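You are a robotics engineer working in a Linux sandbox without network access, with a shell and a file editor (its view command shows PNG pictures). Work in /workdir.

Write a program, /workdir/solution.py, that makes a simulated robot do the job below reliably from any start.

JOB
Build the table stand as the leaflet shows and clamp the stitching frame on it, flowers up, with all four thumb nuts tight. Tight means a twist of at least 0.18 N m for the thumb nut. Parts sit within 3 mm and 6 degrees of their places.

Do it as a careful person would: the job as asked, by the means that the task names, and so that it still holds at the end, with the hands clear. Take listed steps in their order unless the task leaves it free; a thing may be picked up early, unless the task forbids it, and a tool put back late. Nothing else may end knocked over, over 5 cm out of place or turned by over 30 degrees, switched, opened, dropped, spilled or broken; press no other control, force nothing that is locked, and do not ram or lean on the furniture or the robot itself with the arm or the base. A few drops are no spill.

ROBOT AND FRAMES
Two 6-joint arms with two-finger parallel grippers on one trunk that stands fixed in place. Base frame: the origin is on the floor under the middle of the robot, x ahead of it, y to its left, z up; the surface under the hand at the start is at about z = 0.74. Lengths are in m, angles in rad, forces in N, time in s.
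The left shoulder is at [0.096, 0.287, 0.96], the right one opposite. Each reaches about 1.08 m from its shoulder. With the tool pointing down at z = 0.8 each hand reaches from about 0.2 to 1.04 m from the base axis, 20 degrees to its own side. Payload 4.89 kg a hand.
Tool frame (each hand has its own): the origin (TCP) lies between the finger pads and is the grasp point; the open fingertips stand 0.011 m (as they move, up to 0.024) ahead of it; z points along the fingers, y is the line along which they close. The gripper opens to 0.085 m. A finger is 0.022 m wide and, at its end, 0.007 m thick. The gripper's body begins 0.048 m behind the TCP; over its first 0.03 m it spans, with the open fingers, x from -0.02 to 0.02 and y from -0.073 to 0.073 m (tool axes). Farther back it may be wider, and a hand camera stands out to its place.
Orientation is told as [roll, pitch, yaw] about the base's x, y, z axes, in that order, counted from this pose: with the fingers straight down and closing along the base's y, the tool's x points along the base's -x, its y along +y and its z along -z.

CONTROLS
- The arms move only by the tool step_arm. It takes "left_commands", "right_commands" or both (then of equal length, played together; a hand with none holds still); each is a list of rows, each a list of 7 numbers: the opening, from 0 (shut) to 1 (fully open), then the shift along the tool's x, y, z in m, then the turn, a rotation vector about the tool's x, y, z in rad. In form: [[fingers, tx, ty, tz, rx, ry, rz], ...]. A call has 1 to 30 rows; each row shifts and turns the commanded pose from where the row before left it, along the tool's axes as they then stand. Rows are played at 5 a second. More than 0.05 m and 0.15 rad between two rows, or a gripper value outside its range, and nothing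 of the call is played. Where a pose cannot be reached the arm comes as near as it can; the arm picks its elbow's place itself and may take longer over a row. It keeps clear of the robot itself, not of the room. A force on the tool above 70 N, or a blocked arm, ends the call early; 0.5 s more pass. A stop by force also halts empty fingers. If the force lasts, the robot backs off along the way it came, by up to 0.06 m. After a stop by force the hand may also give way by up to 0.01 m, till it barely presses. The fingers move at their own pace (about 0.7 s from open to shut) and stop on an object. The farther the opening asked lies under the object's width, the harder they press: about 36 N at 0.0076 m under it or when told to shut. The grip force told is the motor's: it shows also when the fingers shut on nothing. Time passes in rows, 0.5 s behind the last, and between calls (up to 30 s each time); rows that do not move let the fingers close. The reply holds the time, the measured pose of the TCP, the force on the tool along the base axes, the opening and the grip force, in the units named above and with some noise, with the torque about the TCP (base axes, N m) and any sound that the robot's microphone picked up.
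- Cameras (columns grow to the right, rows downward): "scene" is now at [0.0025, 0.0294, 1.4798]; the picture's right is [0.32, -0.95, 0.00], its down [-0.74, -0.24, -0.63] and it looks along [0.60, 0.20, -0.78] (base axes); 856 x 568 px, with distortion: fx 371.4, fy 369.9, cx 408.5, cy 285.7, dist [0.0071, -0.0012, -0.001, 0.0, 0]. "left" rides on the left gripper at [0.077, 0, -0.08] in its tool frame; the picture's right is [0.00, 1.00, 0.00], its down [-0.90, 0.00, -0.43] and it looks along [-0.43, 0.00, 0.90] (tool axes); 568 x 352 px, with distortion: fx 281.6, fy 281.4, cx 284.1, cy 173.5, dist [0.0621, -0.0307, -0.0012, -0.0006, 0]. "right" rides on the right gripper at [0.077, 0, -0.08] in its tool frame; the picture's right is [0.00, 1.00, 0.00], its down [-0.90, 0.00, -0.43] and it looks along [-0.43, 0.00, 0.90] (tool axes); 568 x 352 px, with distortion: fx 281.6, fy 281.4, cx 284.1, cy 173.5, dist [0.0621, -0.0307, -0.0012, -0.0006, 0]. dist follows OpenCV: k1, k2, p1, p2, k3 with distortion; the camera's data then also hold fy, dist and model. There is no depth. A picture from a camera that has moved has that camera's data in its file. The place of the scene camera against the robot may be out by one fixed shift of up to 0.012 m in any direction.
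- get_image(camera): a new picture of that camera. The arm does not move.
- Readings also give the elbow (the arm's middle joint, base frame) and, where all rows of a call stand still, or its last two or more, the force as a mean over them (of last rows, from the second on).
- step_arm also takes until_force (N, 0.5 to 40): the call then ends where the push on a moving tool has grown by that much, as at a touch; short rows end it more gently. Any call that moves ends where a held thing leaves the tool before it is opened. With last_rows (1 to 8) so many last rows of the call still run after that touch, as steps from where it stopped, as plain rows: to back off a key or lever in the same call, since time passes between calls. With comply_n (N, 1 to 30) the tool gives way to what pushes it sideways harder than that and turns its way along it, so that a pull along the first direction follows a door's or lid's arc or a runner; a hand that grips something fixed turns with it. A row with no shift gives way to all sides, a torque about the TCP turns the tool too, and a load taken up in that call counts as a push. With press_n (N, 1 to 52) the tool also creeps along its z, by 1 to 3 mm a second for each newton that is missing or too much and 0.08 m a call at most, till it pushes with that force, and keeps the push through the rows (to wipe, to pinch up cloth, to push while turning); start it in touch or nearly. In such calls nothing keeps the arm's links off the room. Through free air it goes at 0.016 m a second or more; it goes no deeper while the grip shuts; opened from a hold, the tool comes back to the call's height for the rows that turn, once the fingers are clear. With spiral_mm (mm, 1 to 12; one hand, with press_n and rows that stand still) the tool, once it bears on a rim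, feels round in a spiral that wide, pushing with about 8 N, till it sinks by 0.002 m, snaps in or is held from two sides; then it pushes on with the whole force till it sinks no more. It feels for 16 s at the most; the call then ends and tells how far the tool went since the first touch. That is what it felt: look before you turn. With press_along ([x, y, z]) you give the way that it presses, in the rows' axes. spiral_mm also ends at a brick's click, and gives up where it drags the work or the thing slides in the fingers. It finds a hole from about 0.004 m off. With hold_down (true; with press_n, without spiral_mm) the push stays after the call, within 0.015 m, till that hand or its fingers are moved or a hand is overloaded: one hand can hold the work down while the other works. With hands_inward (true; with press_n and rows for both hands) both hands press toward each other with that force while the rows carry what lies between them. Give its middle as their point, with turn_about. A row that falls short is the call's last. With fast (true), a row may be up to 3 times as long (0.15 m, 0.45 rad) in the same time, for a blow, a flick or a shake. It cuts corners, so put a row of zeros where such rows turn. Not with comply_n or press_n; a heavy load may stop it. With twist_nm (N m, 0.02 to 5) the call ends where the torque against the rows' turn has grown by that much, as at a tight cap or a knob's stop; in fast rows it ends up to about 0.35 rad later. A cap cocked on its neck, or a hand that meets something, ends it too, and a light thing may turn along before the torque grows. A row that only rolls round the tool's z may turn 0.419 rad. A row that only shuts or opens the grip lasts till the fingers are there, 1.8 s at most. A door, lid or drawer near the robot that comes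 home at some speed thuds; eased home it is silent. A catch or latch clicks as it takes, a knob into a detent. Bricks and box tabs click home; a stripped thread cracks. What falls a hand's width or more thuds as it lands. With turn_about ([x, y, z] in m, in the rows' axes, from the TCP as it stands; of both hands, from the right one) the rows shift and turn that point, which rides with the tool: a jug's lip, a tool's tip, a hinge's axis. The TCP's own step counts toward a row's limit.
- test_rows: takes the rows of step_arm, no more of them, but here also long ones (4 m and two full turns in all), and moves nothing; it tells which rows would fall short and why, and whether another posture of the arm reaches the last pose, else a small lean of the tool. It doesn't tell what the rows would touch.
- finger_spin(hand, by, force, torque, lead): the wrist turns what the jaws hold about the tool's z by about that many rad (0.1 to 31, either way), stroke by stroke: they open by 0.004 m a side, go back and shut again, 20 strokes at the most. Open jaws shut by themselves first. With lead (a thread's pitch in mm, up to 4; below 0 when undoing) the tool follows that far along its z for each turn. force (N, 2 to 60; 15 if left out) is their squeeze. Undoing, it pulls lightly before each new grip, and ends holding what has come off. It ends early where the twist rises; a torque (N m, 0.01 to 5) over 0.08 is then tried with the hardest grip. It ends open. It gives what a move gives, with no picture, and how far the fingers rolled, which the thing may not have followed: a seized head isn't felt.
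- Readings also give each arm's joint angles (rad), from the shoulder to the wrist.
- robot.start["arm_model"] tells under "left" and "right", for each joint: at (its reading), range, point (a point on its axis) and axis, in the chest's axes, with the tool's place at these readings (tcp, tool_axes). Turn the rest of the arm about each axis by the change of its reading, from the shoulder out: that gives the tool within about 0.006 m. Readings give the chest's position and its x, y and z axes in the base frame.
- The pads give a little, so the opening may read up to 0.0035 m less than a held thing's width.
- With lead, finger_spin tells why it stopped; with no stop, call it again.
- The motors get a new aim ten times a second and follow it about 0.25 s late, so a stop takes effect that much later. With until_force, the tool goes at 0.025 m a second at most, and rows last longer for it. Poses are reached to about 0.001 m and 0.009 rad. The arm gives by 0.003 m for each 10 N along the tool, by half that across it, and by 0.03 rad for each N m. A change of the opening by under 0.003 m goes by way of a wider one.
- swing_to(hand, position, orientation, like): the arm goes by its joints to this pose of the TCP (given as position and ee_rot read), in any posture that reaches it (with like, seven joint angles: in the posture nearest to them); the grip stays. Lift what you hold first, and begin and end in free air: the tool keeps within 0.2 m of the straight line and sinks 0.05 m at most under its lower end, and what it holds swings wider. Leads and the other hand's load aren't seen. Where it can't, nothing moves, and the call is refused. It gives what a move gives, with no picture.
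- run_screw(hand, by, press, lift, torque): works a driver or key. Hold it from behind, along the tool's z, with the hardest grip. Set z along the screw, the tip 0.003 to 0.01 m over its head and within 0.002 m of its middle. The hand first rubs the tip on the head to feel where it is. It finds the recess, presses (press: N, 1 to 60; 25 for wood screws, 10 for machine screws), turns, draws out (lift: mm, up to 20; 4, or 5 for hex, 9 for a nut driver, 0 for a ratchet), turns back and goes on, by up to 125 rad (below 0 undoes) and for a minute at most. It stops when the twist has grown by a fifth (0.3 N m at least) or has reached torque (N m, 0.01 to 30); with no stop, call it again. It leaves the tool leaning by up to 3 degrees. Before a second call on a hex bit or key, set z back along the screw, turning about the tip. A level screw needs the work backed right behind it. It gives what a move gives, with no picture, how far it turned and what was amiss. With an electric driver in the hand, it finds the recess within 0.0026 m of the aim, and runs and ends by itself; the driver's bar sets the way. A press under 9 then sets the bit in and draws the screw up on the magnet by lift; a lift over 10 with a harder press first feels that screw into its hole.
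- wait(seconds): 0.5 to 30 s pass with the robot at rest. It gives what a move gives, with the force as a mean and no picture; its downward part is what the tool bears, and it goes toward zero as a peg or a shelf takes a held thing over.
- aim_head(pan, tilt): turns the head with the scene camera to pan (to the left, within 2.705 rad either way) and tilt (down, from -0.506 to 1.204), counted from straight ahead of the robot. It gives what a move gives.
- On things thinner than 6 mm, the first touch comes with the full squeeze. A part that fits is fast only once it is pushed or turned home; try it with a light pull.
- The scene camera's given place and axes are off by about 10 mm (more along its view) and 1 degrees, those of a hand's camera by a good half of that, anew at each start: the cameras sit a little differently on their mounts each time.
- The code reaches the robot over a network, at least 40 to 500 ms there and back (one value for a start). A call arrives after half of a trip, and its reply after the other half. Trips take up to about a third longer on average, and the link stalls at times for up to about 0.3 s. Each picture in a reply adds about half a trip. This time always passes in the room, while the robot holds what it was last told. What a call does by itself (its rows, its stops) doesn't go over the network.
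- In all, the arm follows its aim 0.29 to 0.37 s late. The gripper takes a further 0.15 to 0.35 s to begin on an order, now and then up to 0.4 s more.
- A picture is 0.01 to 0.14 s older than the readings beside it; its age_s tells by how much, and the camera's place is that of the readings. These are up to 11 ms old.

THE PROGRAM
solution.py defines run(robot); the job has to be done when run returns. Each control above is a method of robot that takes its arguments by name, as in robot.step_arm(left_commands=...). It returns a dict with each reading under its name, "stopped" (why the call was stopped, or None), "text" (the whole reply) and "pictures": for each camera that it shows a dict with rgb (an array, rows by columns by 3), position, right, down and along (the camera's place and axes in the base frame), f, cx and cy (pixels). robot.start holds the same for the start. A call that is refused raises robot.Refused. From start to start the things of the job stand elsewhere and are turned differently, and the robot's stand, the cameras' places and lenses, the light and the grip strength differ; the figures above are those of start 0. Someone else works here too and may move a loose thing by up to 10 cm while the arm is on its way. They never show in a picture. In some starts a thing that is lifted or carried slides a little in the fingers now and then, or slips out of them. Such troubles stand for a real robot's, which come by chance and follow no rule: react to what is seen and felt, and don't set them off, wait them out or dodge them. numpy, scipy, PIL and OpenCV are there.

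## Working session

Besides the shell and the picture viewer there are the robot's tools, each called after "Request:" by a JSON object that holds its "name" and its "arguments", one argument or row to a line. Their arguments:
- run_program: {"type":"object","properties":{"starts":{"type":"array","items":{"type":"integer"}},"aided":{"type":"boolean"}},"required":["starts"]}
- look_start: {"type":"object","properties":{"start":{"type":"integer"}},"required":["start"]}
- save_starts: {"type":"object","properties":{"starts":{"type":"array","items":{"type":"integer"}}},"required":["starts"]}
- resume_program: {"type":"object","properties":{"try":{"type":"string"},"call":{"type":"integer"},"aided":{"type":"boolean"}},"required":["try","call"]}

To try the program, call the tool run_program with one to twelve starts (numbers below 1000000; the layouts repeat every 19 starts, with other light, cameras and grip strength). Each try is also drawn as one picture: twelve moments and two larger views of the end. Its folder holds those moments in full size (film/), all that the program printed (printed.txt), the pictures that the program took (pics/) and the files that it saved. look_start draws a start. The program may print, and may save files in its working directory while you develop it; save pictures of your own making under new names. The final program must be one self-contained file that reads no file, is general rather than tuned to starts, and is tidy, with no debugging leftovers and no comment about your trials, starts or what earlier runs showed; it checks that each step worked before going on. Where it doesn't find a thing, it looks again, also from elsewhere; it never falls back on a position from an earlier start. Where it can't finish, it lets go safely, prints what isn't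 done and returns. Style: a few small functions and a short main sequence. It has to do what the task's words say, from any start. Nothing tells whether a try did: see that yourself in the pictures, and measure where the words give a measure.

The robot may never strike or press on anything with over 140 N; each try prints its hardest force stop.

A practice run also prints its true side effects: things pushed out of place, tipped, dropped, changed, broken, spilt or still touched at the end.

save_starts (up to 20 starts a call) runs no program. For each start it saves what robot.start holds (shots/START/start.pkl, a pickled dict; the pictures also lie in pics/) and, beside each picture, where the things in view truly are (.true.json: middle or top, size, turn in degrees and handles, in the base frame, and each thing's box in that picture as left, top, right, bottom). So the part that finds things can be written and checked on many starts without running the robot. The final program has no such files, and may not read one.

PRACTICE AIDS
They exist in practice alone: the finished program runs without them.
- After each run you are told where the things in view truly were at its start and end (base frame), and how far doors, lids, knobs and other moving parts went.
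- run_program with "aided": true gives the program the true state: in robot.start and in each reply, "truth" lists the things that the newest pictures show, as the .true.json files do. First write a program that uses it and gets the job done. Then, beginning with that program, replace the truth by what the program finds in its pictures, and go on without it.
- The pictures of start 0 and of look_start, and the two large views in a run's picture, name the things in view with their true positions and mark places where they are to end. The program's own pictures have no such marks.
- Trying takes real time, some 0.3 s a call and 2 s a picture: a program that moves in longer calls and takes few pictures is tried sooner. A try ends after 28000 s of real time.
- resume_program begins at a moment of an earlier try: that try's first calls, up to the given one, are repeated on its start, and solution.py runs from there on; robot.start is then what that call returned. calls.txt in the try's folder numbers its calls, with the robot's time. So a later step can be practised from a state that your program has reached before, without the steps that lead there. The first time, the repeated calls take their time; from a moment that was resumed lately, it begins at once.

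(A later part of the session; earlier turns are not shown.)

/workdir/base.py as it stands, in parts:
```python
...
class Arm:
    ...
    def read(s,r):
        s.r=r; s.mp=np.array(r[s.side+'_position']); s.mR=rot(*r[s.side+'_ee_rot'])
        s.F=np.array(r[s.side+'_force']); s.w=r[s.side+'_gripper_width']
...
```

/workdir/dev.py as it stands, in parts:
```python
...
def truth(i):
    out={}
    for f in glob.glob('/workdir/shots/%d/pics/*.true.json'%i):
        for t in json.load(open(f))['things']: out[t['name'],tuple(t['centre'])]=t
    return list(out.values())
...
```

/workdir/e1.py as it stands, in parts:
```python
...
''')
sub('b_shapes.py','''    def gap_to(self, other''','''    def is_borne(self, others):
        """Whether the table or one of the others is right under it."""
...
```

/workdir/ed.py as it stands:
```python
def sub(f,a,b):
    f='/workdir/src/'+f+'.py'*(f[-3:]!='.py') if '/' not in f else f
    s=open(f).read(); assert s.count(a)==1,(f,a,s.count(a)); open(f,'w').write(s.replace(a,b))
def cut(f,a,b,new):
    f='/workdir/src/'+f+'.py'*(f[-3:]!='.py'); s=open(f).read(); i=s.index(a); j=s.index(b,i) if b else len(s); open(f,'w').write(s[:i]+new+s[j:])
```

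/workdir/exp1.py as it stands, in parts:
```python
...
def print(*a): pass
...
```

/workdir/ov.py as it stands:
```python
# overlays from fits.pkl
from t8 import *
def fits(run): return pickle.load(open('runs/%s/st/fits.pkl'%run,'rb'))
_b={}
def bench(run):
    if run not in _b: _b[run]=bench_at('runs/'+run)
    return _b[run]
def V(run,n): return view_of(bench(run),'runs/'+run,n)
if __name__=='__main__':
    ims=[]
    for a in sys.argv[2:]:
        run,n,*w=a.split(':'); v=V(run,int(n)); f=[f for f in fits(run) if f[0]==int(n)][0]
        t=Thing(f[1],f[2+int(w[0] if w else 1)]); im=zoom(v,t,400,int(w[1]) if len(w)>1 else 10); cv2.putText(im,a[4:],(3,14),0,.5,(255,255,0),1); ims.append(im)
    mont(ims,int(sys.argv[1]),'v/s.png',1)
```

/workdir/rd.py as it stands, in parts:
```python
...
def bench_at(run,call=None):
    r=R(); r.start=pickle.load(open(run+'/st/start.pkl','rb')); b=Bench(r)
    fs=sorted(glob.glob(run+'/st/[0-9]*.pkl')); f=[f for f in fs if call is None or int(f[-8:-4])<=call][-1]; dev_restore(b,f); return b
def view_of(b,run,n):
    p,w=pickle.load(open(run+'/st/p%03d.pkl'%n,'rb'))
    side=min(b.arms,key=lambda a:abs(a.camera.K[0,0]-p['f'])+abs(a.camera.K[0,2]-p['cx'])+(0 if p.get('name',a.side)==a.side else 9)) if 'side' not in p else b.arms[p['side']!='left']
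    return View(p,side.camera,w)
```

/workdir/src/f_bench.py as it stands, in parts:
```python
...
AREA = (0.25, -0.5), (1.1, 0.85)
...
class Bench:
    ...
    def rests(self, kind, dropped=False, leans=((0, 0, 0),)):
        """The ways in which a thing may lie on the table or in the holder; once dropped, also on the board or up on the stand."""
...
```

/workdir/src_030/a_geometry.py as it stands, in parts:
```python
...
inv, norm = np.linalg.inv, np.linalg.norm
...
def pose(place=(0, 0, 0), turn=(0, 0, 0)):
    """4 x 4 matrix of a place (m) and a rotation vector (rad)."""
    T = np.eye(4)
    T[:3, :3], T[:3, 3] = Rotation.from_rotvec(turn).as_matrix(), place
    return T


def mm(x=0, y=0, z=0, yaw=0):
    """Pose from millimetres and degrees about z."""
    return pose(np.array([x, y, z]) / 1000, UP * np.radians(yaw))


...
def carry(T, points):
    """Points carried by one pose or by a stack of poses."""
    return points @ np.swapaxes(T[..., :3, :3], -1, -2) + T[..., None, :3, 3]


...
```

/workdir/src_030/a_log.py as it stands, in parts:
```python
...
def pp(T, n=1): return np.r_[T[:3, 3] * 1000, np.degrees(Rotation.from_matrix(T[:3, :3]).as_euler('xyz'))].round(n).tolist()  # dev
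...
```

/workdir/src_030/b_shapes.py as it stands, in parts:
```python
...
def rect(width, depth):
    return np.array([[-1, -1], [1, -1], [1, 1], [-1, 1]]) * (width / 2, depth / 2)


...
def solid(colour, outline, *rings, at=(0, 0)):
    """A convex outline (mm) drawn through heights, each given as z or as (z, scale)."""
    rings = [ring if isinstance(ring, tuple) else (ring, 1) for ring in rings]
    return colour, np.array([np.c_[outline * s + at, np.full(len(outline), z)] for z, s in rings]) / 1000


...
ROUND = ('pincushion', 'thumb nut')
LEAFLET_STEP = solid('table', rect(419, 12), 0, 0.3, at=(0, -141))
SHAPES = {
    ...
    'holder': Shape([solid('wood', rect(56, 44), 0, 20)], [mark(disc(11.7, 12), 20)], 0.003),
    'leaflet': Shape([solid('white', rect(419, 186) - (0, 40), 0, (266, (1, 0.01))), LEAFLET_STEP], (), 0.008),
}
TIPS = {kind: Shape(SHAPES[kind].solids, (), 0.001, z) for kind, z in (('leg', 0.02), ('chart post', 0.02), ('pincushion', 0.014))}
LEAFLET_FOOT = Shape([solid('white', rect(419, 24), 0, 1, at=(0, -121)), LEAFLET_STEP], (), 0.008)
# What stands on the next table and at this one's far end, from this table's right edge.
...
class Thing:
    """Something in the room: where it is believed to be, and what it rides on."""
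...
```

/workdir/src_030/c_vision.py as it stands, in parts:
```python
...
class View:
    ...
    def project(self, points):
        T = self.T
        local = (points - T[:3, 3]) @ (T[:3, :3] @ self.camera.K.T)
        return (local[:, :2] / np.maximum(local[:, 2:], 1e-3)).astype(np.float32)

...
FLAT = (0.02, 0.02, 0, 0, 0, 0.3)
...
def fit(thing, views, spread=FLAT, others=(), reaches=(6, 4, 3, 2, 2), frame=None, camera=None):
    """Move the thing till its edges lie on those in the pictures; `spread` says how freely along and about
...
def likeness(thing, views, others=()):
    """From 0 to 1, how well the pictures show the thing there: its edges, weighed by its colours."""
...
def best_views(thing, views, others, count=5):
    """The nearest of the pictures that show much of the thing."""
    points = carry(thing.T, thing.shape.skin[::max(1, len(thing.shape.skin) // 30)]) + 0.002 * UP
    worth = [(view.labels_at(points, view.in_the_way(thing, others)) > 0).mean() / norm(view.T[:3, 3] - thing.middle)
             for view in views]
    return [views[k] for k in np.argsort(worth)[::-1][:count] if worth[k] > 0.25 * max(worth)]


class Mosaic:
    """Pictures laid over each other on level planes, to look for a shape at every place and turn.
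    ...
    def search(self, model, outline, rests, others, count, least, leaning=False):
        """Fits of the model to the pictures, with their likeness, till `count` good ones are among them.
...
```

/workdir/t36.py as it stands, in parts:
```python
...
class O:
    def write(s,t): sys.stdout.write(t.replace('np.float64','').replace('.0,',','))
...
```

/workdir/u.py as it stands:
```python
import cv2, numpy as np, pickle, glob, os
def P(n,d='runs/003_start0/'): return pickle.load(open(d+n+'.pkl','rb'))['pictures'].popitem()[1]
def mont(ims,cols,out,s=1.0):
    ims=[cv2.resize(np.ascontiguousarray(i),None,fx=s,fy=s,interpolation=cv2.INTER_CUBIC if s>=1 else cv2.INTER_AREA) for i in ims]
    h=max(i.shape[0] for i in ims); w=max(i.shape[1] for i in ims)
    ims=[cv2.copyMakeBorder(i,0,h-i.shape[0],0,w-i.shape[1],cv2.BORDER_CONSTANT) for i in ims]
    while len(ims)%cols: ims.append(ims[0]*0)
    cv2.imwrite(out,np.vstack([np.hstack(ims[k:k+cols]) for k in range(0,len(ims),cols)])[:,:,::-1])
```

View /workdir/v/s.png

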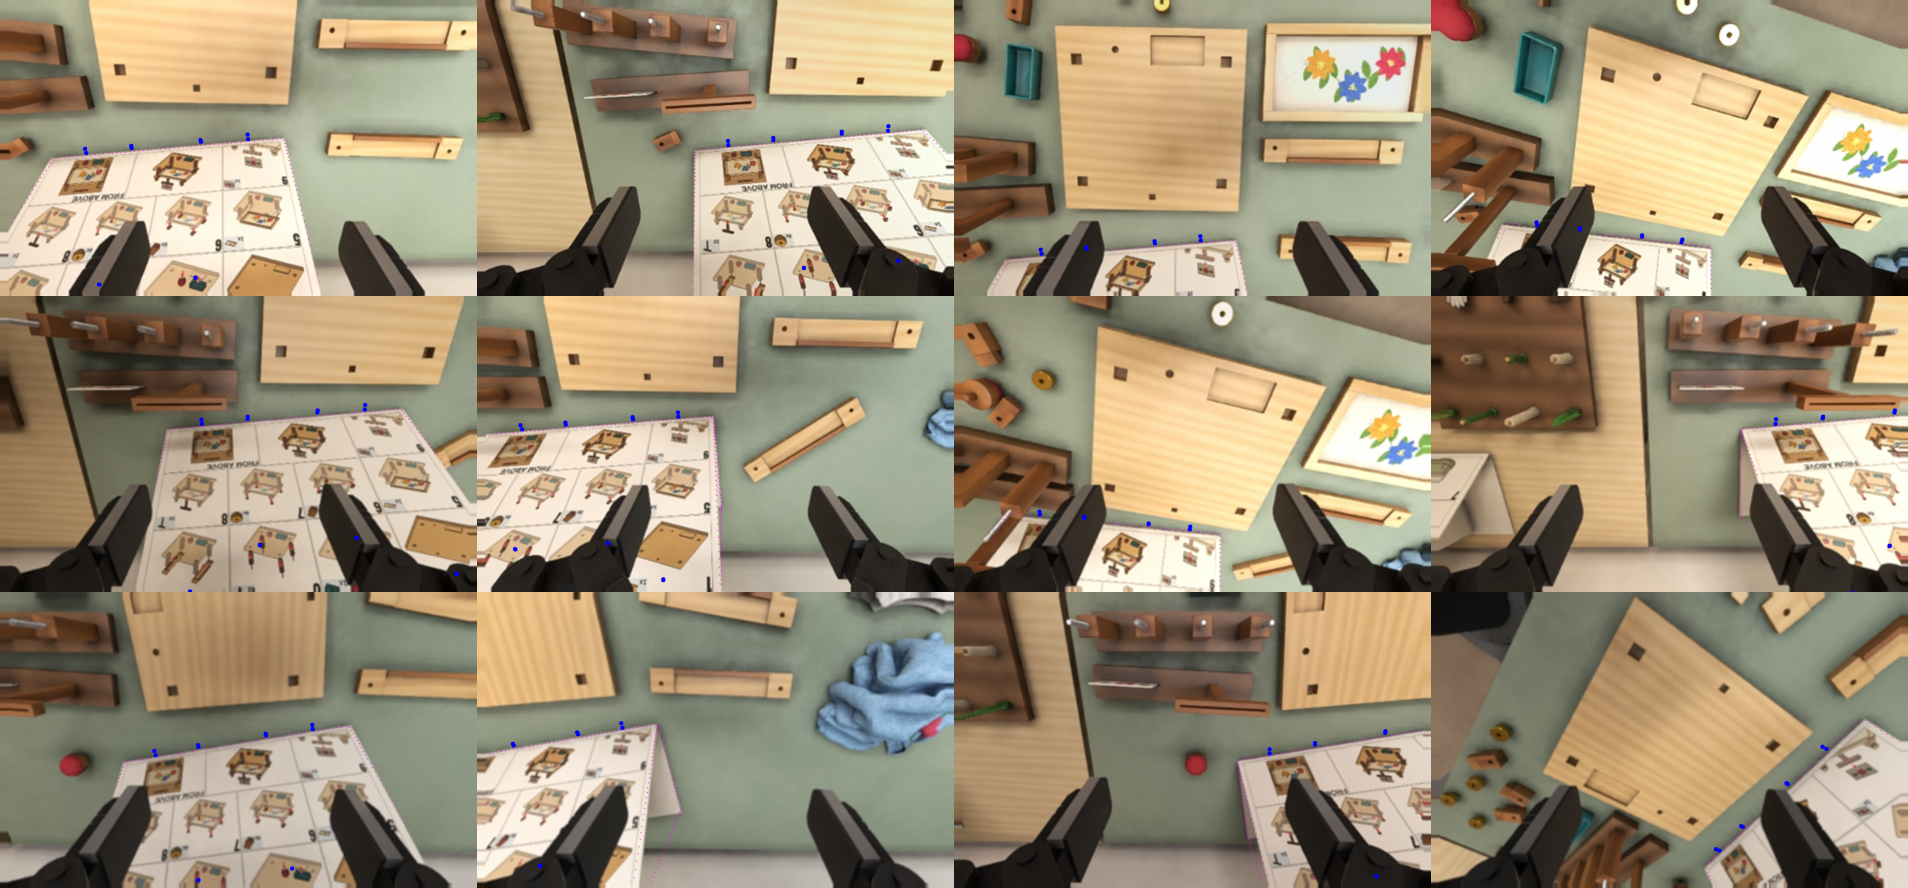

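```bash
cd /workdir && export OMP_NUM_THREADS=1 OPENBLAS_NUM_THREADS=1 && python - <<'E'
from ed import *
sub('b_shapes',"LEAFLET_STEP = solid('table', rect(419, 12), 0, 0.3, at=(0, -141))","LEAFLET_STEP = solid('table', rect(419, 12), 0, 1.2, at=(0, -141))")
sub('b_shapes',"rect(419, 24), 0, 1, at=(0, -121)","rect(419, 24), 0, 1.2, at=(0, -121)")
E
cat > t53.py <<'E'
from ov import *
import collections
rows=[l.split() for l in open('v/leaf.txt')]
tr=collections.defaultdict(list)
for r in rows: tr[int(r[0])].append([float(x.strip('[],')) for x in r[2:8]])
tr={k:np.median(v,0) for k,v in tr.items()}
k,n=map(int,sys.argv[1:3])
for r in rows[k::n]:
    if len(sys.argv)>3 and not any(s in r[1] for s in sys.argv[3:]): continue
    run='runs/'+r[1]
    try:
        b=bench_at(run,int(sorted(glob.glob(run+'/st/[0-9]*.pkl'))[0][-8:-4])); views=[view_of(b,run,n) for n in range(1,21)]
    except Exception as e: print(r[1],'skip'); continue
    m=Mosaic(views,*AREA); t=Thing('leaflet',np.eye(4))
    import dev; old=dev.SURE; dev.SURE=2
    f=m.search(t,LEAFLET_FOOT,b.rests('leaflet'),[b.board],1,2); dev.SURE=old
    d=[norm(np.array(pp(t.T))[:2]-tr[int(r[0])][:2]) for s,t in f]
    good=[(round(s,2),i//2) for i,(s,t) in enumerate(f) if d[i]<20]; bad=[(round(s,2),i//2,pp(t.T,0)) for i,(s,t) in enumerate(f) if d[i]>=20]
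    print(r[0],r[1],'true',good[:1],max(good,default=None),'false',max(bad,default=None),flush=True)
E
time (python t53.py 0 2 > v/l0.txt & python t53.py 1 2 > v/l1.txt; wait); cat v/l0.txt v/l1.txt | sort -n -s -k1,1 | sed 's/\.0,/,/g' | cut -c1-130 > v/l.txt; grep -c skip v/l.txt; awk '!/skip/' v/l.txt | python -c "
import sys,re
for l in sys.stdin:
    t=re.search(r'\] \((0\.\d+), (\d+)\) false',l); f=re.search(r'false \((0\.\d+)',l)
    if not t or float(t.group(1))<.62 or int(t.group(2))>3 or (f and float(f.group(1))>.42): print(l.strip())
"
```

```text
0
0 010_start0 true [(0.58, 0)] (0.58, 0) false (0.52, 8, [1034, 434, 739, 0, 0, -86.0])
0 012_start0 true [(0.64, 0)] (0.74, 3) false (0.49, 7, [1034, 434, 739, 0, 0, -86.0])
0 024_start209 true [(0.71, 0)] (0.71, 0) false (0.47, 1, [1040, 351, 739, 0, 0, -86.0])
0 029_start608 true [(0.74, 0)] (0.74, 0) false (0.51, 6, [1050, 208, 739, 0, 0, -86.0])
0 011_start0 true [(0.69, 0)] (0.69, 3) false (0.54, 8, [1039, 365, 738, 0, 0, -86.0])
0 013_start19 true [(0.72, 0)] (0.74, 4) false (0.47, 7, [1041, 294, 739, 0, 0, -86.0])
0 026_start304 true [(0.76, 0)] (0.76, 0) false (0.54, 8, [1050, 209, 739, 0, 0, -86.0])
1 013_start1 true [(0.64, 0)] (0.64, 0) false (0.49, 1, [922, 118, 738, 0, 0, -85.0])
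1 026_start305 true [(0.6, 0)] (0.6, 0) false (0.28, 3, [923, 220, 740, 0, 0, -89.0])
1 018_start39 true [(0.54, 1)] (0.61, 10) false (0.39, 5, [919, 184, 739, 0, 0, -87.0])
1 024_start210 true [(0.59, 2)] (0.59, 2) false (0.46, 1, [437, 557, 739, 0, 0, 91.0])
1 029_start609 true [(0.64, 0)] (0.64, 0) false (0.46, 2, [922, 118, 739, 0, 0, -85.0])
2 013_start2 true [] None false (0.7, 1, [920, 202, 739, 0, 0, -87.0])
2 020_start2 true [] None false (0.7, 2, [921, 203, 739, 0, 0, -88.0])
2 023_start2 true [] None false (0.64, 7, [921, 202, 739, 0, 0, -88.0])
2 026_start306 true [] None false (0.62, 1, [921, 204, 740, 0, 0, -87.0])
2 029_start610 true [] None false (0.6, 0, [920, 204, 739, 0, 0, -87.0])
2 018_start2 true [] None false (0.73, 6, [920, 202, 739, 0, 0, -87.0])
2 022_start2 true [] None false (0.73, 11, [920, 202, 739, 0, 0, -87.0])
2 024_start211 true [] None false (0.65, 0, [919, 204, 739, 0, 0, -87.0])
2 027_start401 true [] None false (0.62, 4, [921, 204, 739, 0, 0, -87.0])
2 030_start705 true [] None false (0.63, 2, [920, 203, 739, 0, 0, -88.0])
3 027_start402 true [(0.58, 0)] (0.58, 3) false (0.44, 7, [1012, 284, 739, 0, 0, -85.0])
3 026_start307 true [(0.71, 0)] (0.71, 0) false (0.48, 2, [1012, 285, 739, 0, 0, -85.0])
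3 029_start611 true [(0.6, 0)] (0.6, 0) false (0.41, 9, [1008, 333, 739, 0, 0, -86.0])
4 013_start23 true [(0.54, 1)] (0.66, 2) false (0.53, 6, [951, 208, 739, 0, 0, -85.0])
4 027_start403 true [(0.61, 1)] (0.62, 2) false (0.46, 5, [966, 50, 739, 0, 0, -85.0])
4 018_start42 true [(0.67, 0)] (0.67, 0) false (0.46, 7, [965, 50, 739, 0, 0, -85.0])
4 029_start612 true [(0.63, 0)] (0.63, 0) false (0.51, 1, [952, 206, 740, 0, 0, -85.0])
5 026_start309 true [(0.63, 0)] (0.63, 0) false (0.5, 1, [952, 294, 739, 0, 0, -87.0])
5 023_start100 true [(0.67, 0)] (0.67, 0) false (0.46, 10, [950, 294, 740, 0, 0, -88.0])
5 027_start404 true [(0.64, 0)] (0.65, 6) false (0.49, 10, [957, 137, 739, 0, 0, -88.0])
6 013_start25 true [(0.65, 1)] (0.71, 2) false (0.54, 7, [987, 169, 740, 0, 0, -90.0])
6 022_start44 true [(0.75, 5)] (0.78, 9) false (0.52, 3, [987, 170, 738, 0, 0, -90.0])
6 027_start405 true [(0.67, 0)] (0.67, 0) false (0.51, 2, [987, 170, 739, 0, 0, -90.0])
6 018_start44 true [(0.76, 2)] (0.76, 6) false (0.47, 0, [986, 177, 740, 0, 0, -90.0])
6 023_start101 true [(0.68, 0)] (0.74, 7) false (0.47, 3, [986, 91, 739, 0, 0, -90.0])
7 013_start26 true [(0.58, 0)] (0.58, 6) false (0.36, 4, [980, 264, 739, 0, 0, -80.0])
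7 026_start311 true [(0.61, 0)] (0.61, 0) false (0.45, 1, [963, 341, 740, 0, 0, -79.0])
7 028_start501 true [(0.58, 1)] (0.58, 1) false (0.36, 2, [662, -352, 739, 0, 0, 180.0])
7 023_start102 true [(0.59, 0)] (0.59, 0) false (0.38, 2, [612, 898, 739, 0, 0, -1.0])
7 027_start406 true [(0.54, 0)] (0.54, 0) false (0.48, 5, [984, 234, 739, 0, 0, -79.0])
7 030_start710 true [(0.57, 4)] (0.57, 4) false (0.41, 9, [984, 232, 739, 0, 0, -79.0])
8 010_start8 true [(0.45, 1)] (0.45, 1) false (0.33, 3, [1011, 59, 739, 0, 0, -93.0])
8 012_start8 true [(0.75, 1)] (0.78, 9) false (0.59, 5, [1003, 124, 738, 0, 0, -92.0])
8 026_start312 true [(0.79, 0)] (0.79, 0) false (0.51, 6, [1002, 135, 739, 0, 0, -92.0])
8 028_start502 true [(0.79, 0)] (0.8, 1) false (0.5, 3, [1004, 157, 739, 0, 0, -92.0])
8 011_start8 true [(0.76, 0)] (0.8, 9) false (0.61, 6, [1003, 124, 739, 0, 0, -92.0])
8 023_start103 true [(0.74, 0)] (0.74, 0) false (0.59, 2, [1003, 124, 739, 0, 0, -93.0])
8 027_start407 true [(0.76, 2)] (0.81, 11) false (0.53, 3, [1004, 160, 739, 0, 0, -92.0])
9 018_start47 true [(0.63, 0)] (0.63, 1) false (0.44, 11, [956, 413, 739, 0, 0, -90.0])
9 023_start104 true [(0.62, 0)] (0.62, 2) false (0.47, 11, [958, 203, 739, 0, 0, -90.0])
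9 028_start503 true [(0.6, 0)] (0.6, 0) false (0.46, 2, [959, 204, 739, 0, 0, -90.0])
9 013_start28 true [(0.59, 0)] (0.59, 0) false (0.42, 1, [958, 203, 739, 0, 0, -90.0])
9 022_start47 true [(0.62, 0)] (0.62, 0) false (0.45, 10, [957, 313, 739, 0, 0, -89.0])
9 027_start408 true [(0.58, 0)] (0.58, 0) false (0.44, 9, [956, 414, 739, 0, 0, -89.0])
10 023_start105 true [(0.73, 0)] (0.73, 0) false (0.48, 8, [1046, 1, 739, 0, 0, -92.0])
10 024_start200 true [(0.77, 1)] (0.77, 1) false (0.45, 7, [491, 625, 739, 0, 0, 80.0])
10 026_start314 true [(0.74, 0)] (0.74, 0) false (0.54, 7, [1045, 1, 739, 0, 0, -92.0])
10 028_start504 true [(0.72, 0)] (0.72, 0) false (0.45, 6, [1053, 189, 739, 0, 0, -92.0])
11 013_start11 true [] None false (0.67, 1, [899, 232, 740, 0, 0, -86.0])
11 023_start106 true [] None false (0.57, 0, [899, 233, 739, 0, 0, -86.0])
11 026_start315 true [] None false (0.41, 0, [879, 224, 740, 0, 0, -91.0])
11 028_start505 true [] None false (0.6, 2, [898, 233, 739, 0, 0, -86.0])
11 018_start49 true [] None false (0.62, 0, [899, 233, 739, 0, 0, -86.0])
11 024_start201 true [] None false (0.65, 7, [899, 235, 740, 0, 0, -86.0])
11 027_start410 true [] None false (0.59, 5, [1186, -153, 739, 0, 0, -90.0])
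11 030_start714 true [] None false (0.64, 11, [899, 233, 740, 0, 0, -86.0])
12 018_start50 true [(0.7, 0)] (0.78, 3) false (0.52, 4, [1105, 254, 740, 0, 0, -89.0])
12 024_start202 true [(0.71, 0)] (0.71, 0) false (0.51, 10, [1106, 438, 739, 0, 0, -89.0])
12 028_start506 true [(0.67, 0)] (0.77, 2) false (0.56, 9, [1106, 172, 739, 0, 0, -89.0])
12 030_start715 true [(0.84, 0)] (0.84, 0) false (0.46, 8, [1103, 378, 738, 0, 0, -90.0])
12 023_start107 true [(0.75, 0)] (0.75, 0) false (0.48, 2, [1105, 328, 740, 0, 0, -89.0])
12 027_start411 true [(0.77, 0)] (0.82, 7) false (0.48, 1, [1106, 332, 739, 0, 0, -90.0])
12 029_start601 true [(0.77, 0)] (0.77, 0) false (0.51, 4, [1107, 170, 740, 0, 0, -90.0])
13 011_start13 true [(0.7, 0)] (0.7, 0) false (0.52, 3, [1059, 265, 739, 0, 0, -86.0])
13 013_start13 true [(0.68, 0)] (0.68, 0) false (0.52, 2, [1059, 265, 739, 0, 0, -86.0])
13 020_start51 true [(0.7, 0)] (0.7, 0) false (0.54, 4, [1053, 326, 740, 0, 0, -86.0])
13 024_start203 true [(0.68, 0)] (0.7, 4) false (0.5, 1, [1058, 266, 739, 0, 0, -86.0])
13 027_start412 true [(0.59, 0)] (0.68, 1) false (0.51, 5, [1064, 192, 739, 0, 0, -86.0])
13 029_start602 true [(0.69, 0)] (0.69, 0) false (0.51, 2, [1057, 266, 739, 0, 0, -86.0])
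13 012_start13 true [(0.66, 0)] (0.66, 0) false (0.53, 1, [1059, 265, 739, 0, 0, -86.0])
13 018_start51 true [(0.7, 0)] (0.7, 0) false (0.52, 9, [1053, 326, 739, 0, 0, -86.0])
13 023_start108 true [(0.66, 0)] (0.71, 1) false (0.5, 4, [1054, 333, 739, 0, 0, -86.0])
13 026_start317 true [(0.64, 0)] (0.64, 0) false (0.53, 6, [1069, 109, 738, 0, 0, -86.0])
13 028_start507 true [(0.76, 0)] (0.76, 0) false (0.51, 1, [1057, 284, 740, 0, 0, -86.0])
14 018_start52 true [(0.68, 0)] (0.74, 1) false (0.5, 4, [1046, 250, 740, 0, 0, -91.0])
14 022_start52 true [(0.69, 0)] (0.69, 0) false (0.53, 7, [1044, 91, 739, 0, 0, -91.0])
14 024_start204 true [(0.68, 0)] (0.68, 0) false (0.52, 6, [1046, 249, 739, 0, 0, -91.0])
14 029_start603 true [(0.69, 0)] (0.69, 4) false (0.44, 1, [1043, 91, 739, 0, 0, -91.0])
14 013_start14 true [(0.67, 0)] (0.67, 10) false (0.41, 9, [1047, 281, 739, 0, 0, -91.0])
14 020_start52 true [(0.7, 0)] (0.7, 0) false (0.52, 10, [1044, 91, 739, 0, 0, -91.0])
14 023_start52 true [(0.77, 0)] (0.77, 0) false (0.47, 7, [1047, 319, 739, 0, 0, -91.0])
14 028_start508 true [(0.7, 0)] (0.7, 0) false (0.48, 9, [1046, 319, 739, 0, 0, -91.0])
15 024_start205 true [(0.73, 0)] (0.73, 0) false (0.43, 8, [1007, 22, 739, 0, 0, -89.0])
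15 029_start604 true [(0.84, 1)] (0.84, 10) false (0.52, 4, [1004, 186, 739, 0, 0, -89.0])
15 018_start53 true [(0.8, 0)] (0.8, 0) false (0.52, 4, [1004, 181, 739, 0, 0, -89.0])
15 028_start509 true [(0.76, 0)] (0.76, 4) false (0.53, 7, [1117, 150, 739, 0, 0, -90.0])
16 024_start206 true [(0.45, 6)] (0.67, 7) false (0.41, 1, [990, 244, 739, 0, 0, -90.0])
16 028_start510 true [(0.66, 0)] (0.66, 0) false (0.48, 4, [981, 226, 739, 0, 0, -90.0])
16 013_start16 true [(0.68, 1)] (0.68, 1) false (0.59, 3, [981, 71, 740, 0, 0, -91.0])
16 026_start301 true [(0.59, 0)] (0.69, 5) false (0.49, 4, [988, 72, 739, 0, 0, -90.0])
16 029_start605 true [(0.68, 1)] (0.68, 3) false (0.56, 2, [981, 226, 739, 0, 0, -90.0])
17 018_start55 true [(0.67, 2)] (0.67, 2) false (0.44, 5, [926, 62, 739, 0, 0, -93.0])
17 030_start701 true [(0.59, 1)] (0.59, 1) false (0.44, 10, [929, 118, 739, 0, 0, -92.0])
17 029_start606 true [(0.64, 0)] (0.67, 9) false (0.45, 11, [1160, 152, 739, 0, 0, -92.0])
18 024_start208 true [] None false (0.68, 2, [907, 86, 739, 0, 0, -92.0])
18 028_start512 true [] None false (0.68, 2, [906, 88, 739, 0, 0, -92.0])
18 030_start702 true [] None false (0.65, 6, [906, 87, 739, 0, 0, -92.0])
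18 013_start18 true [] None false (0.69, 0, [907, 86, 739, 0, 0, -92.0])
18 026_start303 true [] None false (0.74, 1, [904, 87, 740, 0, 0, -92.0])
18 029_start607 true [] None false (0.65, 0, [906, 86, 739, 0, 0, -92.0])
real	1m48.827s
user	3m12.571s
sys	0m10.476s
```

```bash
cd /workdir && export OMP_NUM_THREADS=1 OPENBLAS_NUM_THREADS=1 && grep '^2 \|^11 \|^18 ' v/leaf.txt | cut -c1-150; python - <<'E'
from dev import *
print({t['name'] for t in truth(2)})
for i in range(19):
    print(i,[(t['centre'],t.get('turn_deg',t.get('yaw'))) for t in truth(i) if 'leaf' in t['name'] or 'instr' in t['name']])
E
```

```text
2 013_start2 [1185.0, -192.0, 739.0, 0.0, 0.0, -90.0] False 4 [(0.41, [1185, -192, 739, 0, 0, -90.0])] 29
2 018_start2 [920.0, 202.0, 739.0, 0.0, 0.0, -87.0] False 2 [(0.51, [920, 202, 739, 0, 0, -87.0])] 29
2 020_start2 [1183.0, 595.0, 739.0, 0.0, 0.0, -90.0] False 4 [(0.46, [1183, 595, 739, 0, 0, -90.0])] 29
2 022_start2 [920.0, 202.0, 739.0, 0.0, 0.0, -87.0] False 2 [(0.52, [920, 202, 739, 0, 0, -87.0]), (0.26, [1177, -294, 739, 0, 0, -93.0])] 29
2 023_start2 [1185.0, -192.0, 739.0, 0.0, 0.0, -90.0] False 2 [(0.41, [1185, -192, 739, 0, 0, -90.0])] 29
2 024_start211 [919.0, 204.0, 739.0, 0.0, 0.0, -87.0] False 1 2 [(0.43, [919, 204, 739, 0, 0, -87.0])] 29
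2 026_start306 [921.0, 204.0, 740.0, 0.0, 0.0, -87.0] False 1 8 [(0.41, [921, 204, 740, 0, 0, -87.0])] 29
2 027_start401 [1183.0, 531.0, 739.0, 0.0, 0.0, -90.0] False 1 2 [(0.39, [1183, 531, 739, 0, 0, -90.0])] 29
2 029_start610 [920.0, 204.0, 739.0, 0.0, 0.0, -88.0] False 1 2 [(0.43, [920, 204, 739, 0, 0, -88.0]), (0.32, [1139, 230, 739, 0, 0, -87.0])] 29
2 030_start705 [1180.0, 610.0, 739.0, 0.0, 0.0, -90.0] False 1 2 [(0.49, [1180, 610, 739, 0, 0, -90.0]), (0.4, [1182, -207, 739, 0, 0, -88.0])] 29
11 013_start11 [1185.0, -153.0, 740.0, 0.0, 0.0, -90.0] False 2 [(0.52, [1185, -153, 740, 0, 0, -90.0]), (0.27, [230, 579, 740, 0, 0, 98.0])] 29
11 018_start49 [1183.0, 594.0, 739.0, 0.0, 0.0, -89.0] False 2 [(0.51, [1183, 594, 739, 0, 0, -89.0])] 29
11 023_start106 [900.0, 233.0, 739.0, 0.0, 0.0, -86.0] False 2 [(0.39, [900, 233, 739, 0, 0, -86.0]), (0.33, [1184, 578, 739, 0, 0, -89.0])] 29
11 024_start201 [899.0, 235.0, 740.0, 0.0, 0.0, -86.0] False 1 2 [(0.47, [899, 235, 740, 0, 0, -86.0])] 29
11 026_start315 [898.0, 232.0, 740.0, 0.0, 0.0, -86.0] False 1 2 [(0.48, [898, 232, 740, 0, 0, -86.0])] 29
11 027_start410 [1184.0, 591.0, 739.0, 0.0, 0.0, -89.0] False 1 2 [(0.48, [1184, 591, 739, 0, 0, -89.0]), (0.45, [900, 233, 739, 0, 0, -86.0])] 29
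11 028_start505 [1184.0, -261.0, 739.0, 0.0, 0.0, -90.0] False 1 2 [(0.41, [1184, -261, 739, 0, 0, -90.0])] 29
11 030_start714 [900.0, 227.0, 740.0, 0.0, 0.0, -86.0] False 1 9 [(0.47, [900, 227, 740, 0, 0, -86.0])] 29
18 013_start18 [907.0, 86.0, 739.0, 0.0, 0.0, -92.0] False 2 [(0.44, [907, 86, 739, 0, 0, -92.0]), (0.27, [415, 612, 739, 0, 0, 85.0])] 29
18 024_start208 [1186.0, 525.0, 739.0, 0.0, 0.0, -89.0] False 1 2 [(0.61, [1186, 525, 739, 0, 0, -89.0])] 29
18 026_start303 [1178.0, 468.0, 740.0, 0.0, 0.0, -89.0] False 1 2 [(0.47, [1178, 468, 740, 0, 0, -89.0])] 29
18 028_start512 [1184.0, 522.0, 739.0, 0.0, 0.0, -90.0] False 1 2 [(0.59, [1184, 522, 739, 0, 0, -90.0])] 29
18 029_start607 [906.0, 86.0, 739.0, 0.0, 0.0, -92.0] False 1 2 [(0.45, [906, 86, 739, 0, 0, -92.0])] 29
18 030_start702 [1184.0, 520.0, 739.0, 0.0, 0.0, -89.0] False 1 8 [(0.64, [1184, 520, 739, 0, 0, -89.0]), (0.33, [1117, 77, 739, 0, 0, -92.0])] 29
{'needle dish', 'stitching frame', 'pincushion', 'side bar', 'toe clamp', 'stitch chart card', 'chart post', 'stand board', 'stand leg'}
0 []
1 []
2 []
3 []
4 []
5 []
6 []
7 []
8 []
9 []
10 []
11 []
12 []
13 []
14 []
15 []
16 []
17 []
18 []
```

```bash
cd /workdir && export OMP_NUM_THREADS=1 OPENBLAS_NUM_THREADS=1 && cat > t54.py <<'E'
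from ov import *
ims=[]
for run,T in (('030_start707',mm(956,159,739,-85)),('027_start410',mm(899,233,739,-86)),('030_start702',mm(906,87,739,-92)),('030_start715',mm(1105,280,739,-89))):
    b=bench_at('runs/'+run,int(sorted(glob.glob('runs/'+run+'/st/[0-9]*.pkl'))[0][-8:-4])); views=[view_of(b,'runs/'+run,n) for n in range(1,21)]
    t=Thing('leaflet',b.all[1].T if '715' in run else T); near=best_views(t,views,[b.board],5); fit(t,near,FLAT,[b.board]); print(pp(t.T),likeness(t,near,[b.board]))
    F=t.T@mm(0,-133)@pose(turn=(np.arctan2(266,132),0,0))
    u,s=np.meshgrid(np.arange(-230,230),np.arange(310,-20,-1)); P=carry(F,np.c_[u.ravel(),s.ravel(),0*u.ravel()]/1000)
    for v in near[:3]:
        im=cv2.remap(np.clip(v.image,0,255).astype('uint8'),v.project(P).reshape(*u.shape,2),None,cv2.INTER_CUBIC)
        for x in range(-200,201,50): cv2.line(im,(x+230,312),(x+230,329),(255,0,0),1)
        for y in range(0,301,50): cv2.line(im,(0,310-y),(15,310-y),(255,0,0),1)
        ims.append(im)
mont(ims,3,'v/s.png',1)
E
python t54.py
```

```text
[956.1, 159.9, 739.0, 0.0, 0.0, -84.7] 0.712919417180513
[899.2, 233.0, 739.0, 0.0, 0.0, -85.7] 0.5956090312255056
[906.1, 87.3, 739.0, 0.0, 0.0, -91.6] 0.6665515905202821
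[1104.0, 281.1, 738.1, 0.0, 0.0, -89.5] 0.7393901354736753
```

View /workdir/v/s.png

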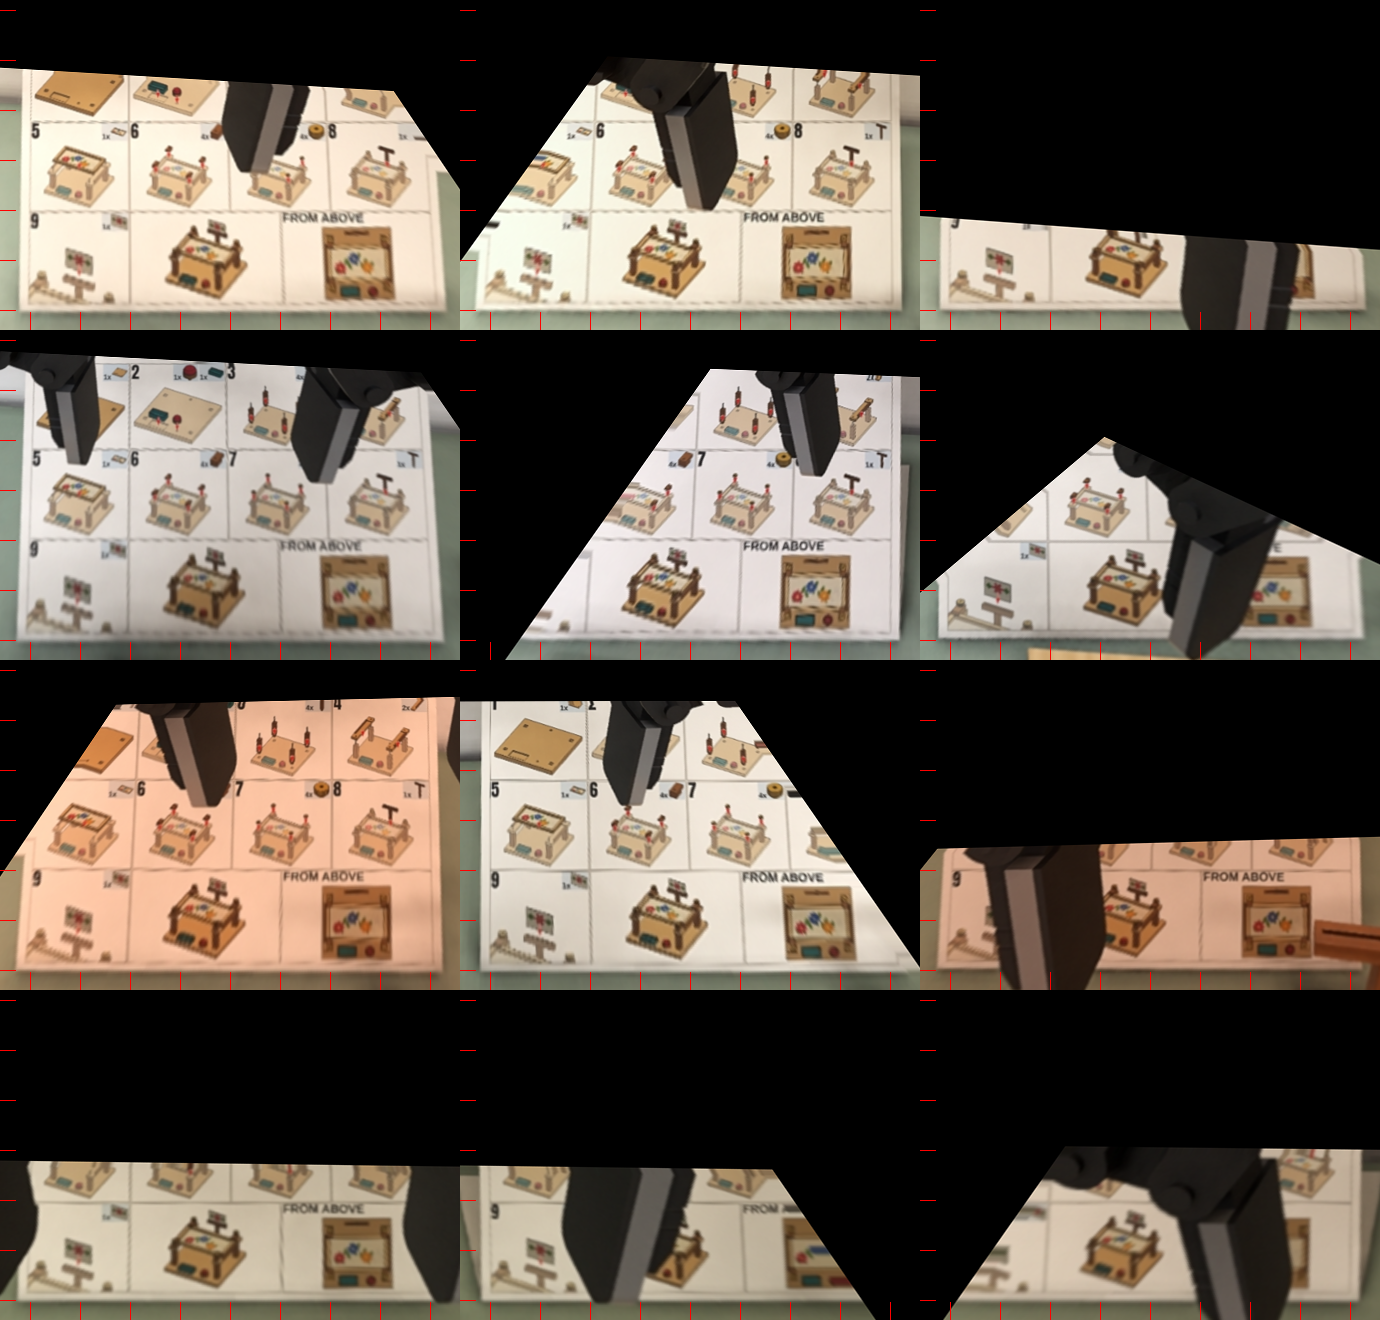

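```bash
cd /workdir && export OMP_NUM_THREADS=1 OPENBLAS_NUM_THREADS=1 && python - <<'E'
from ed import *
sub('b_shapes',"LEAFLET_STEP = solid('table', rect(419, 12), 0, 1.2, at=(0, -141))\n","""LEAFLET_STEP = solid('table', rect(419, 12), 0, 1.2, at=(0, -141))
LEAFLET_PRINTS = [('wood', carry(mm(y=-133) @ pose(turn=(1.11, 0, 0)), solid(None, rect(*size), -1, 1.2, at=at)[1]))
                  for size, at in (((70, 22), (126, 73)), ((70, 17), (126, 20.5)))]
""")
sub('b_shapes',"(266, (1, 0.01))), LEAFLET_STEP], (), 0.008)","(266, (1, 0.01))), LEAFLET_STEP, *LEAFLET_PRINTS], (), 0.008)")
s=open('t53.py').read()
s=s.replace("k,n=map","tr.update({2:np.array([920,203]),11:np.array([899,233]),18:np.array([906,87])})\nk,n=map")
open('t53.py','w').write(s)
E
cat > t53.sh <<'E'
python t53.py 0 2 > v/l0.txt & python t53.py 1 2 > v/l1.txt; wait; cat v/l0.txt v/l1.txt | sort -n -s -k1,1 | sed 's/\.0,/,/g' | cut -c1-130 > v/l.txt; cat v/l.txt | python -c "
import sys,re,numpy as np
T=[];F=[]
for l in sys.stdin:
    t=re.search(r'\] \((0\.\d+), (\d+)\) false',l); f=re.search(r'false \((0\.\d+)',l); t0=re.search(r'true \[\((0\.\d+), (\d+)',l)
    T.append(float(t.group(1)) if t else 0); F.append(float(f.group(1)) if f else 0)
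    if not t or T[-1]<.5 or int(t0.group(2))>3 or F[-1]>.36: print(l.strip())
print(np.percentile(T,[0,5,25,50,100]),np.percentile(F,[50,75,95,100]))
"
E
bash t53.sh
```

```text
0 012_start0 true [(0.7, 0)] (0.7, 0) false (0.43, 4, [1045, 282, 739, 0, 0, -86.0])
0 024_start209 true [(0.66, 0)] (0.66, 0) false (0.4, 1, [1039, 355, 739, 0, 0, -86.0])
0 029_start608 true [(0.64, 0)] (0.64, 0) false (0.4, 8, [1030, 474, 739, 0, 0, -86.0])
0 011_start0 true [(0.68, 0)] (0.68, 0) false (0.44, 6, [1045, 282, 738, 0, 0, -86.0])
0 013_start19 true [(0.66, 0)] (0.66, 0) false (0.49, 7, [1041, 294, 739, 0, 0, -86.0])
0 026_start304 true [(0.7, 0)] (0.7, 0) false (0.42, 7, [1029, 475, 739, 0, 0, -86.0])
1 026_start305 true [(0.66, 0)] (0.66, 0) false (0.39, 9, [922, 118, 740, 0, 0, -85.0])
1 029_start609 true [(0.64, 0)] (0.64, 0) false (0.37, 2, [922, 118, 739, 0, 0, -85.0])
2 013_start2 true [(0.69, 1)] (0.69, 1) false (0.44, 10, [938, -217, 739, 0, 0, 93.0])
2 023_start2 true [(0.56, 6)] (0.59, 7) false (0.29, 3, [927, -217, 739, 0, 0, 92.0])
2 018_start2 true [(0.71, 6)] (0.71, 6) false (0.23, 4, [913, 360, 739, 0, 0, -86.0])
2 024_start211 true [(0.64, 0)] (0.64, 0) false (0.44, 8, [846, 200, 739, 0, 0, 93.0])
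2 027_start401 true [(0.62, 4)] (0.62, 4) false (0.32, 8, [942, -215, 739, 0, 0, 91.0])
3 026_start307 true [(0.65, 0)] (0.65, 0) false (0.4, 2, [1012, 276, 739, 0, 0, -86.0])
4 027_start403 true [(0.68, 1)] (0.68, 1) false (0.37, 6, [567, 603, 739, 0, 0, -90.0])
5 026_start309 true [(0.6, 0)] (0.6, 0) false (0.38, 1, [952, 294, 739, 0, 0, -87.0])
5 023_start100 true [(0.65, 0)] (0.65, 0) false (0.44, 1, [951, 293, 740, 0, 0, -88.0])
6 022_start44 true [(0.73, 5)] (0.73, 5) false (0.39, 3, [988, 191, 738, 0, 0, -90.0])
6 018_start44 true [(0.72, 2)] (0.73, 11) false (0.37, 0, [987, 190, 740, 0, 0, -90.0])
6 023_start101 true [(0.69, 0)] (0.69, 0) false (0.38, 2, [986, 92, 739, 0, 0, -90.0])
7 026_start311 true [(0.6, 0)] (0.6, 0) false (0.41, 1, [964, 334, 740, 0, 0, -79.0])
7 030_start710 true [(0.58, 4)] (0.58, 4) false (0.33, 6, [692, -353, 739, 0, 0, -180.0])
8 010_start8 true [(0.41, 1)] (0.41, 1) false (0.3, 3, [1010, 45, 739, 0, 0, -93.0])
8 012_start8 true [(0.7, 1)] (0.7, 9) false (0.42, 4, [1006, 185, 738, 0, 0, -92.0])
8 028_start502 true [(0.74, 0)] (0.75, 1) false (0.37, 2, [1005, 186, 739, 0, 0, -92.0])
8 011_start8 true [(0.7, 0)] (0.73, 9) false (0.4, 6, [1003, 124, 739, 0, 0, -92.0])
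10 026_start314 true [(0.68, 0)] (0.68, 0) false (0.41, 1, [1047, 87, 739, 0, 0, -91.0])
11 013_start11 true [(0.44, 1)] (0.44, 1) false (0.28, 11, [467, 683, 740, 0, 0, -82.0])
11 023_start106 true [(0.22, 0)] (0.22, 0) false (0.25, 11, [901, 301, 739, 0, 0, -86.0])
11 026_start315 true [(0.22, 0)] (0.22, 0) false (0.18, 6, [915, 563, 740, 0, 0, 100.0])
11 028_start505 true [(0.31, 2)] (0.31, 2) false (0.45, 7, [1184, -151, 739, 0, 0, -90.0])
11 024_start201 true [(0.64, 4)] (0.64, 4) false (0.42, 0, [894, 304, 740, 0, 0, -86.0])
11 027_start410 true [(0.24, 0)] (0.24, 0) false (0.23, 1, [630, 269, 739, 0, 0, 94.0])
11 030_start714 true [(0.52, 8)] (0.52, 8) false (0.42, 2, [894, 303, 740, 0, 0, -86.0])
12 018_start50 true [(0.64, 0)] (0.71, 3) false (0.37, 4, [1105, 245, 740, 0, 0, -89.0])
12 027_start411 true [(0.64, 0)] (0.68, 7) false (0.44, 1, [1106, 323, 739, 0, 0, -89.0])
13 020_start51 true [(0.69, 0)] (0.69, 0) false (0.41, 4, [1052, 324, 740, 0, 0, -86.0])
13 027_start412 true [(0.67, 0)] (0.67, 0) false (0.49, 5, [1063, 192, 739, 0, 0, -86.0])
13 010_start13 true [(0.45, 0)] (0.48, 3) false (0.23, 9, [651, 593, 739, 0, 0, -92.0])
13 026_start317 true [(0.61, 0)] (0.61, 0) false (0.45, 2, [1058, 267, 738, 0, 0, -86.0])
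13 028_start507 true [(0.68, 0)] (0.68, 0) false (0.37, 1, [1057, 285, 740, 0, 0, -86.0])
14 018_start52 true [(0.7, 0)] (0.7, 1) false (0.41, 4, [1045, 249, 740, 0, 0, -91.0])
14 020_start52 true [(0.71, 0)] (0.71, 0) false (0.37, 2, [1046, 269, 739, 0, 0, -91.0])
14 023_start52 true [(0.71, 0)] (0.71, 0) false (0.37, 7, [1047, 309, 739, 0, 0, -91.0])
14 028_start508 true [(0.7, 0)] (0.7, 0) false (0.37, 9, [1045, 311, 739, 0, 0, -91.0])
15 029_start604 true [(0.7, 1)] (0.75, 10) false (0.41, 4, [1004, 201, 739, 0, 0, -89.0])
15 028_start509 true [(0.7, 0)] (0.7, 0) false (0.41, 1, [1007, 81, 739, 0, 0, -89.0])
16 024_start206 true [(0.59, 6)] (0.59, 6) false (0.39, 1, [982, 249, 739, 0, 0, -90.0])
16 028_start510 true [(0.62, 0)] (0.62, 0) false (0.42, 4, [981, 226, 739, 0, 0, -90.0])
16 013_start16 true [(0.58, 1)] (0.58, 4) false (0.37, 2, [983, 248, 740, 0, 0, -91.0])
17 029_start606 true [(0.65, 0)] (0.65, 0) false (0.37, 11, [1160, 153, 739, 0, 0, -92.0])
18 028_start512 true [(0.49, 2)] (0.49, 2) false (0.33, 10, [1120, 96, 739, 0, 0, -92.0])
18 030_start702 true [(0.67, 6)] (0.67, 6) false (0.28, 10, [905, 121, 739, 0, 0, -93.0])
18 013_start18 true [(0.45, 0)] (0.45, 0) false (0.29, 3, [910, 196, 739, 0, 0, -91.0])
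18 026_start303 true [(0.68, 1)] (0.68, 1) false (0.41, 10, [907, 198, 740, 0, 0, -91.0])
18 029_start607 true [(0.67, 0)] (0.67, 0) false (0.47, 8, [909, 196, 739, 0, 0, -92.0])
[0.22  0.459 0.61  0.65  0.75 ] [0.33  0.375 0.44  0.49 ]
```

```bash
cd /workdir && export OMP_NUM_THREADS=1 OPENBLAS_NUM_THREADS=1 && python - <<'E'
from ed import *
sub('b_shapes',"at=(0, -121)), LEAFLET_STEP], (), 0.008)","at=(0, -121)), LEAFLET_STEP, *LEAFLET_PRINTS], (), 0.008)")
E
sed -i 's/F\[-1\]>.36/F[-1]>.45/; s/T\[-1\]<.5 /T[-1]<.56 /' t53.sh; time bash t53.sh
```

```text
0 010_start0 true [(0.55, 0)] (0.55, 1) false (0.33, 11, [1048, 266, 739, 0, 0, -86.0])
7 013_start26 true [(0.57, 4)] (0.58, 6) false (0.28, 0, [965, 335, 739, 0, 0, -79.0])
7 023_start102 true [(0.54, 0)] (0.54, 0) false (0.3, 1, [964, 333, 739, 0, 0, -79.0])
7 027_start406 true [(0.54, 0)] (0.54, 0) false (0.3, 1, [965, 330, 739, 0, 0, -79.0])
8 010_start8 true [(0.49, 0)] (0.49, 0) false (0.23, 3, [1007, 29, 739, 0, 0, -95.0])
13 010_start13 true [(0.48, 0)] (0.48, 0) false (0.21, 2, [640, 666, 739, 0, 0, -87.0])
14 028_start508 true [(0.7, 0)] (0.7, 0) false (0.47, 2, [1045, 249, 739, 0, 0, -91.0])
15 029_start604 true [(0.7, 0)] (0.7, 0) false (0.46, 1, [1005, 103, 739, 0, 0, -89.0])
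[0.48 0.57 0.61 0.64 0.74] [0.34  0.37  0.437 0.47 ]
real	2m25.860s
user	4m33.747s
sys	0m9.370s
```

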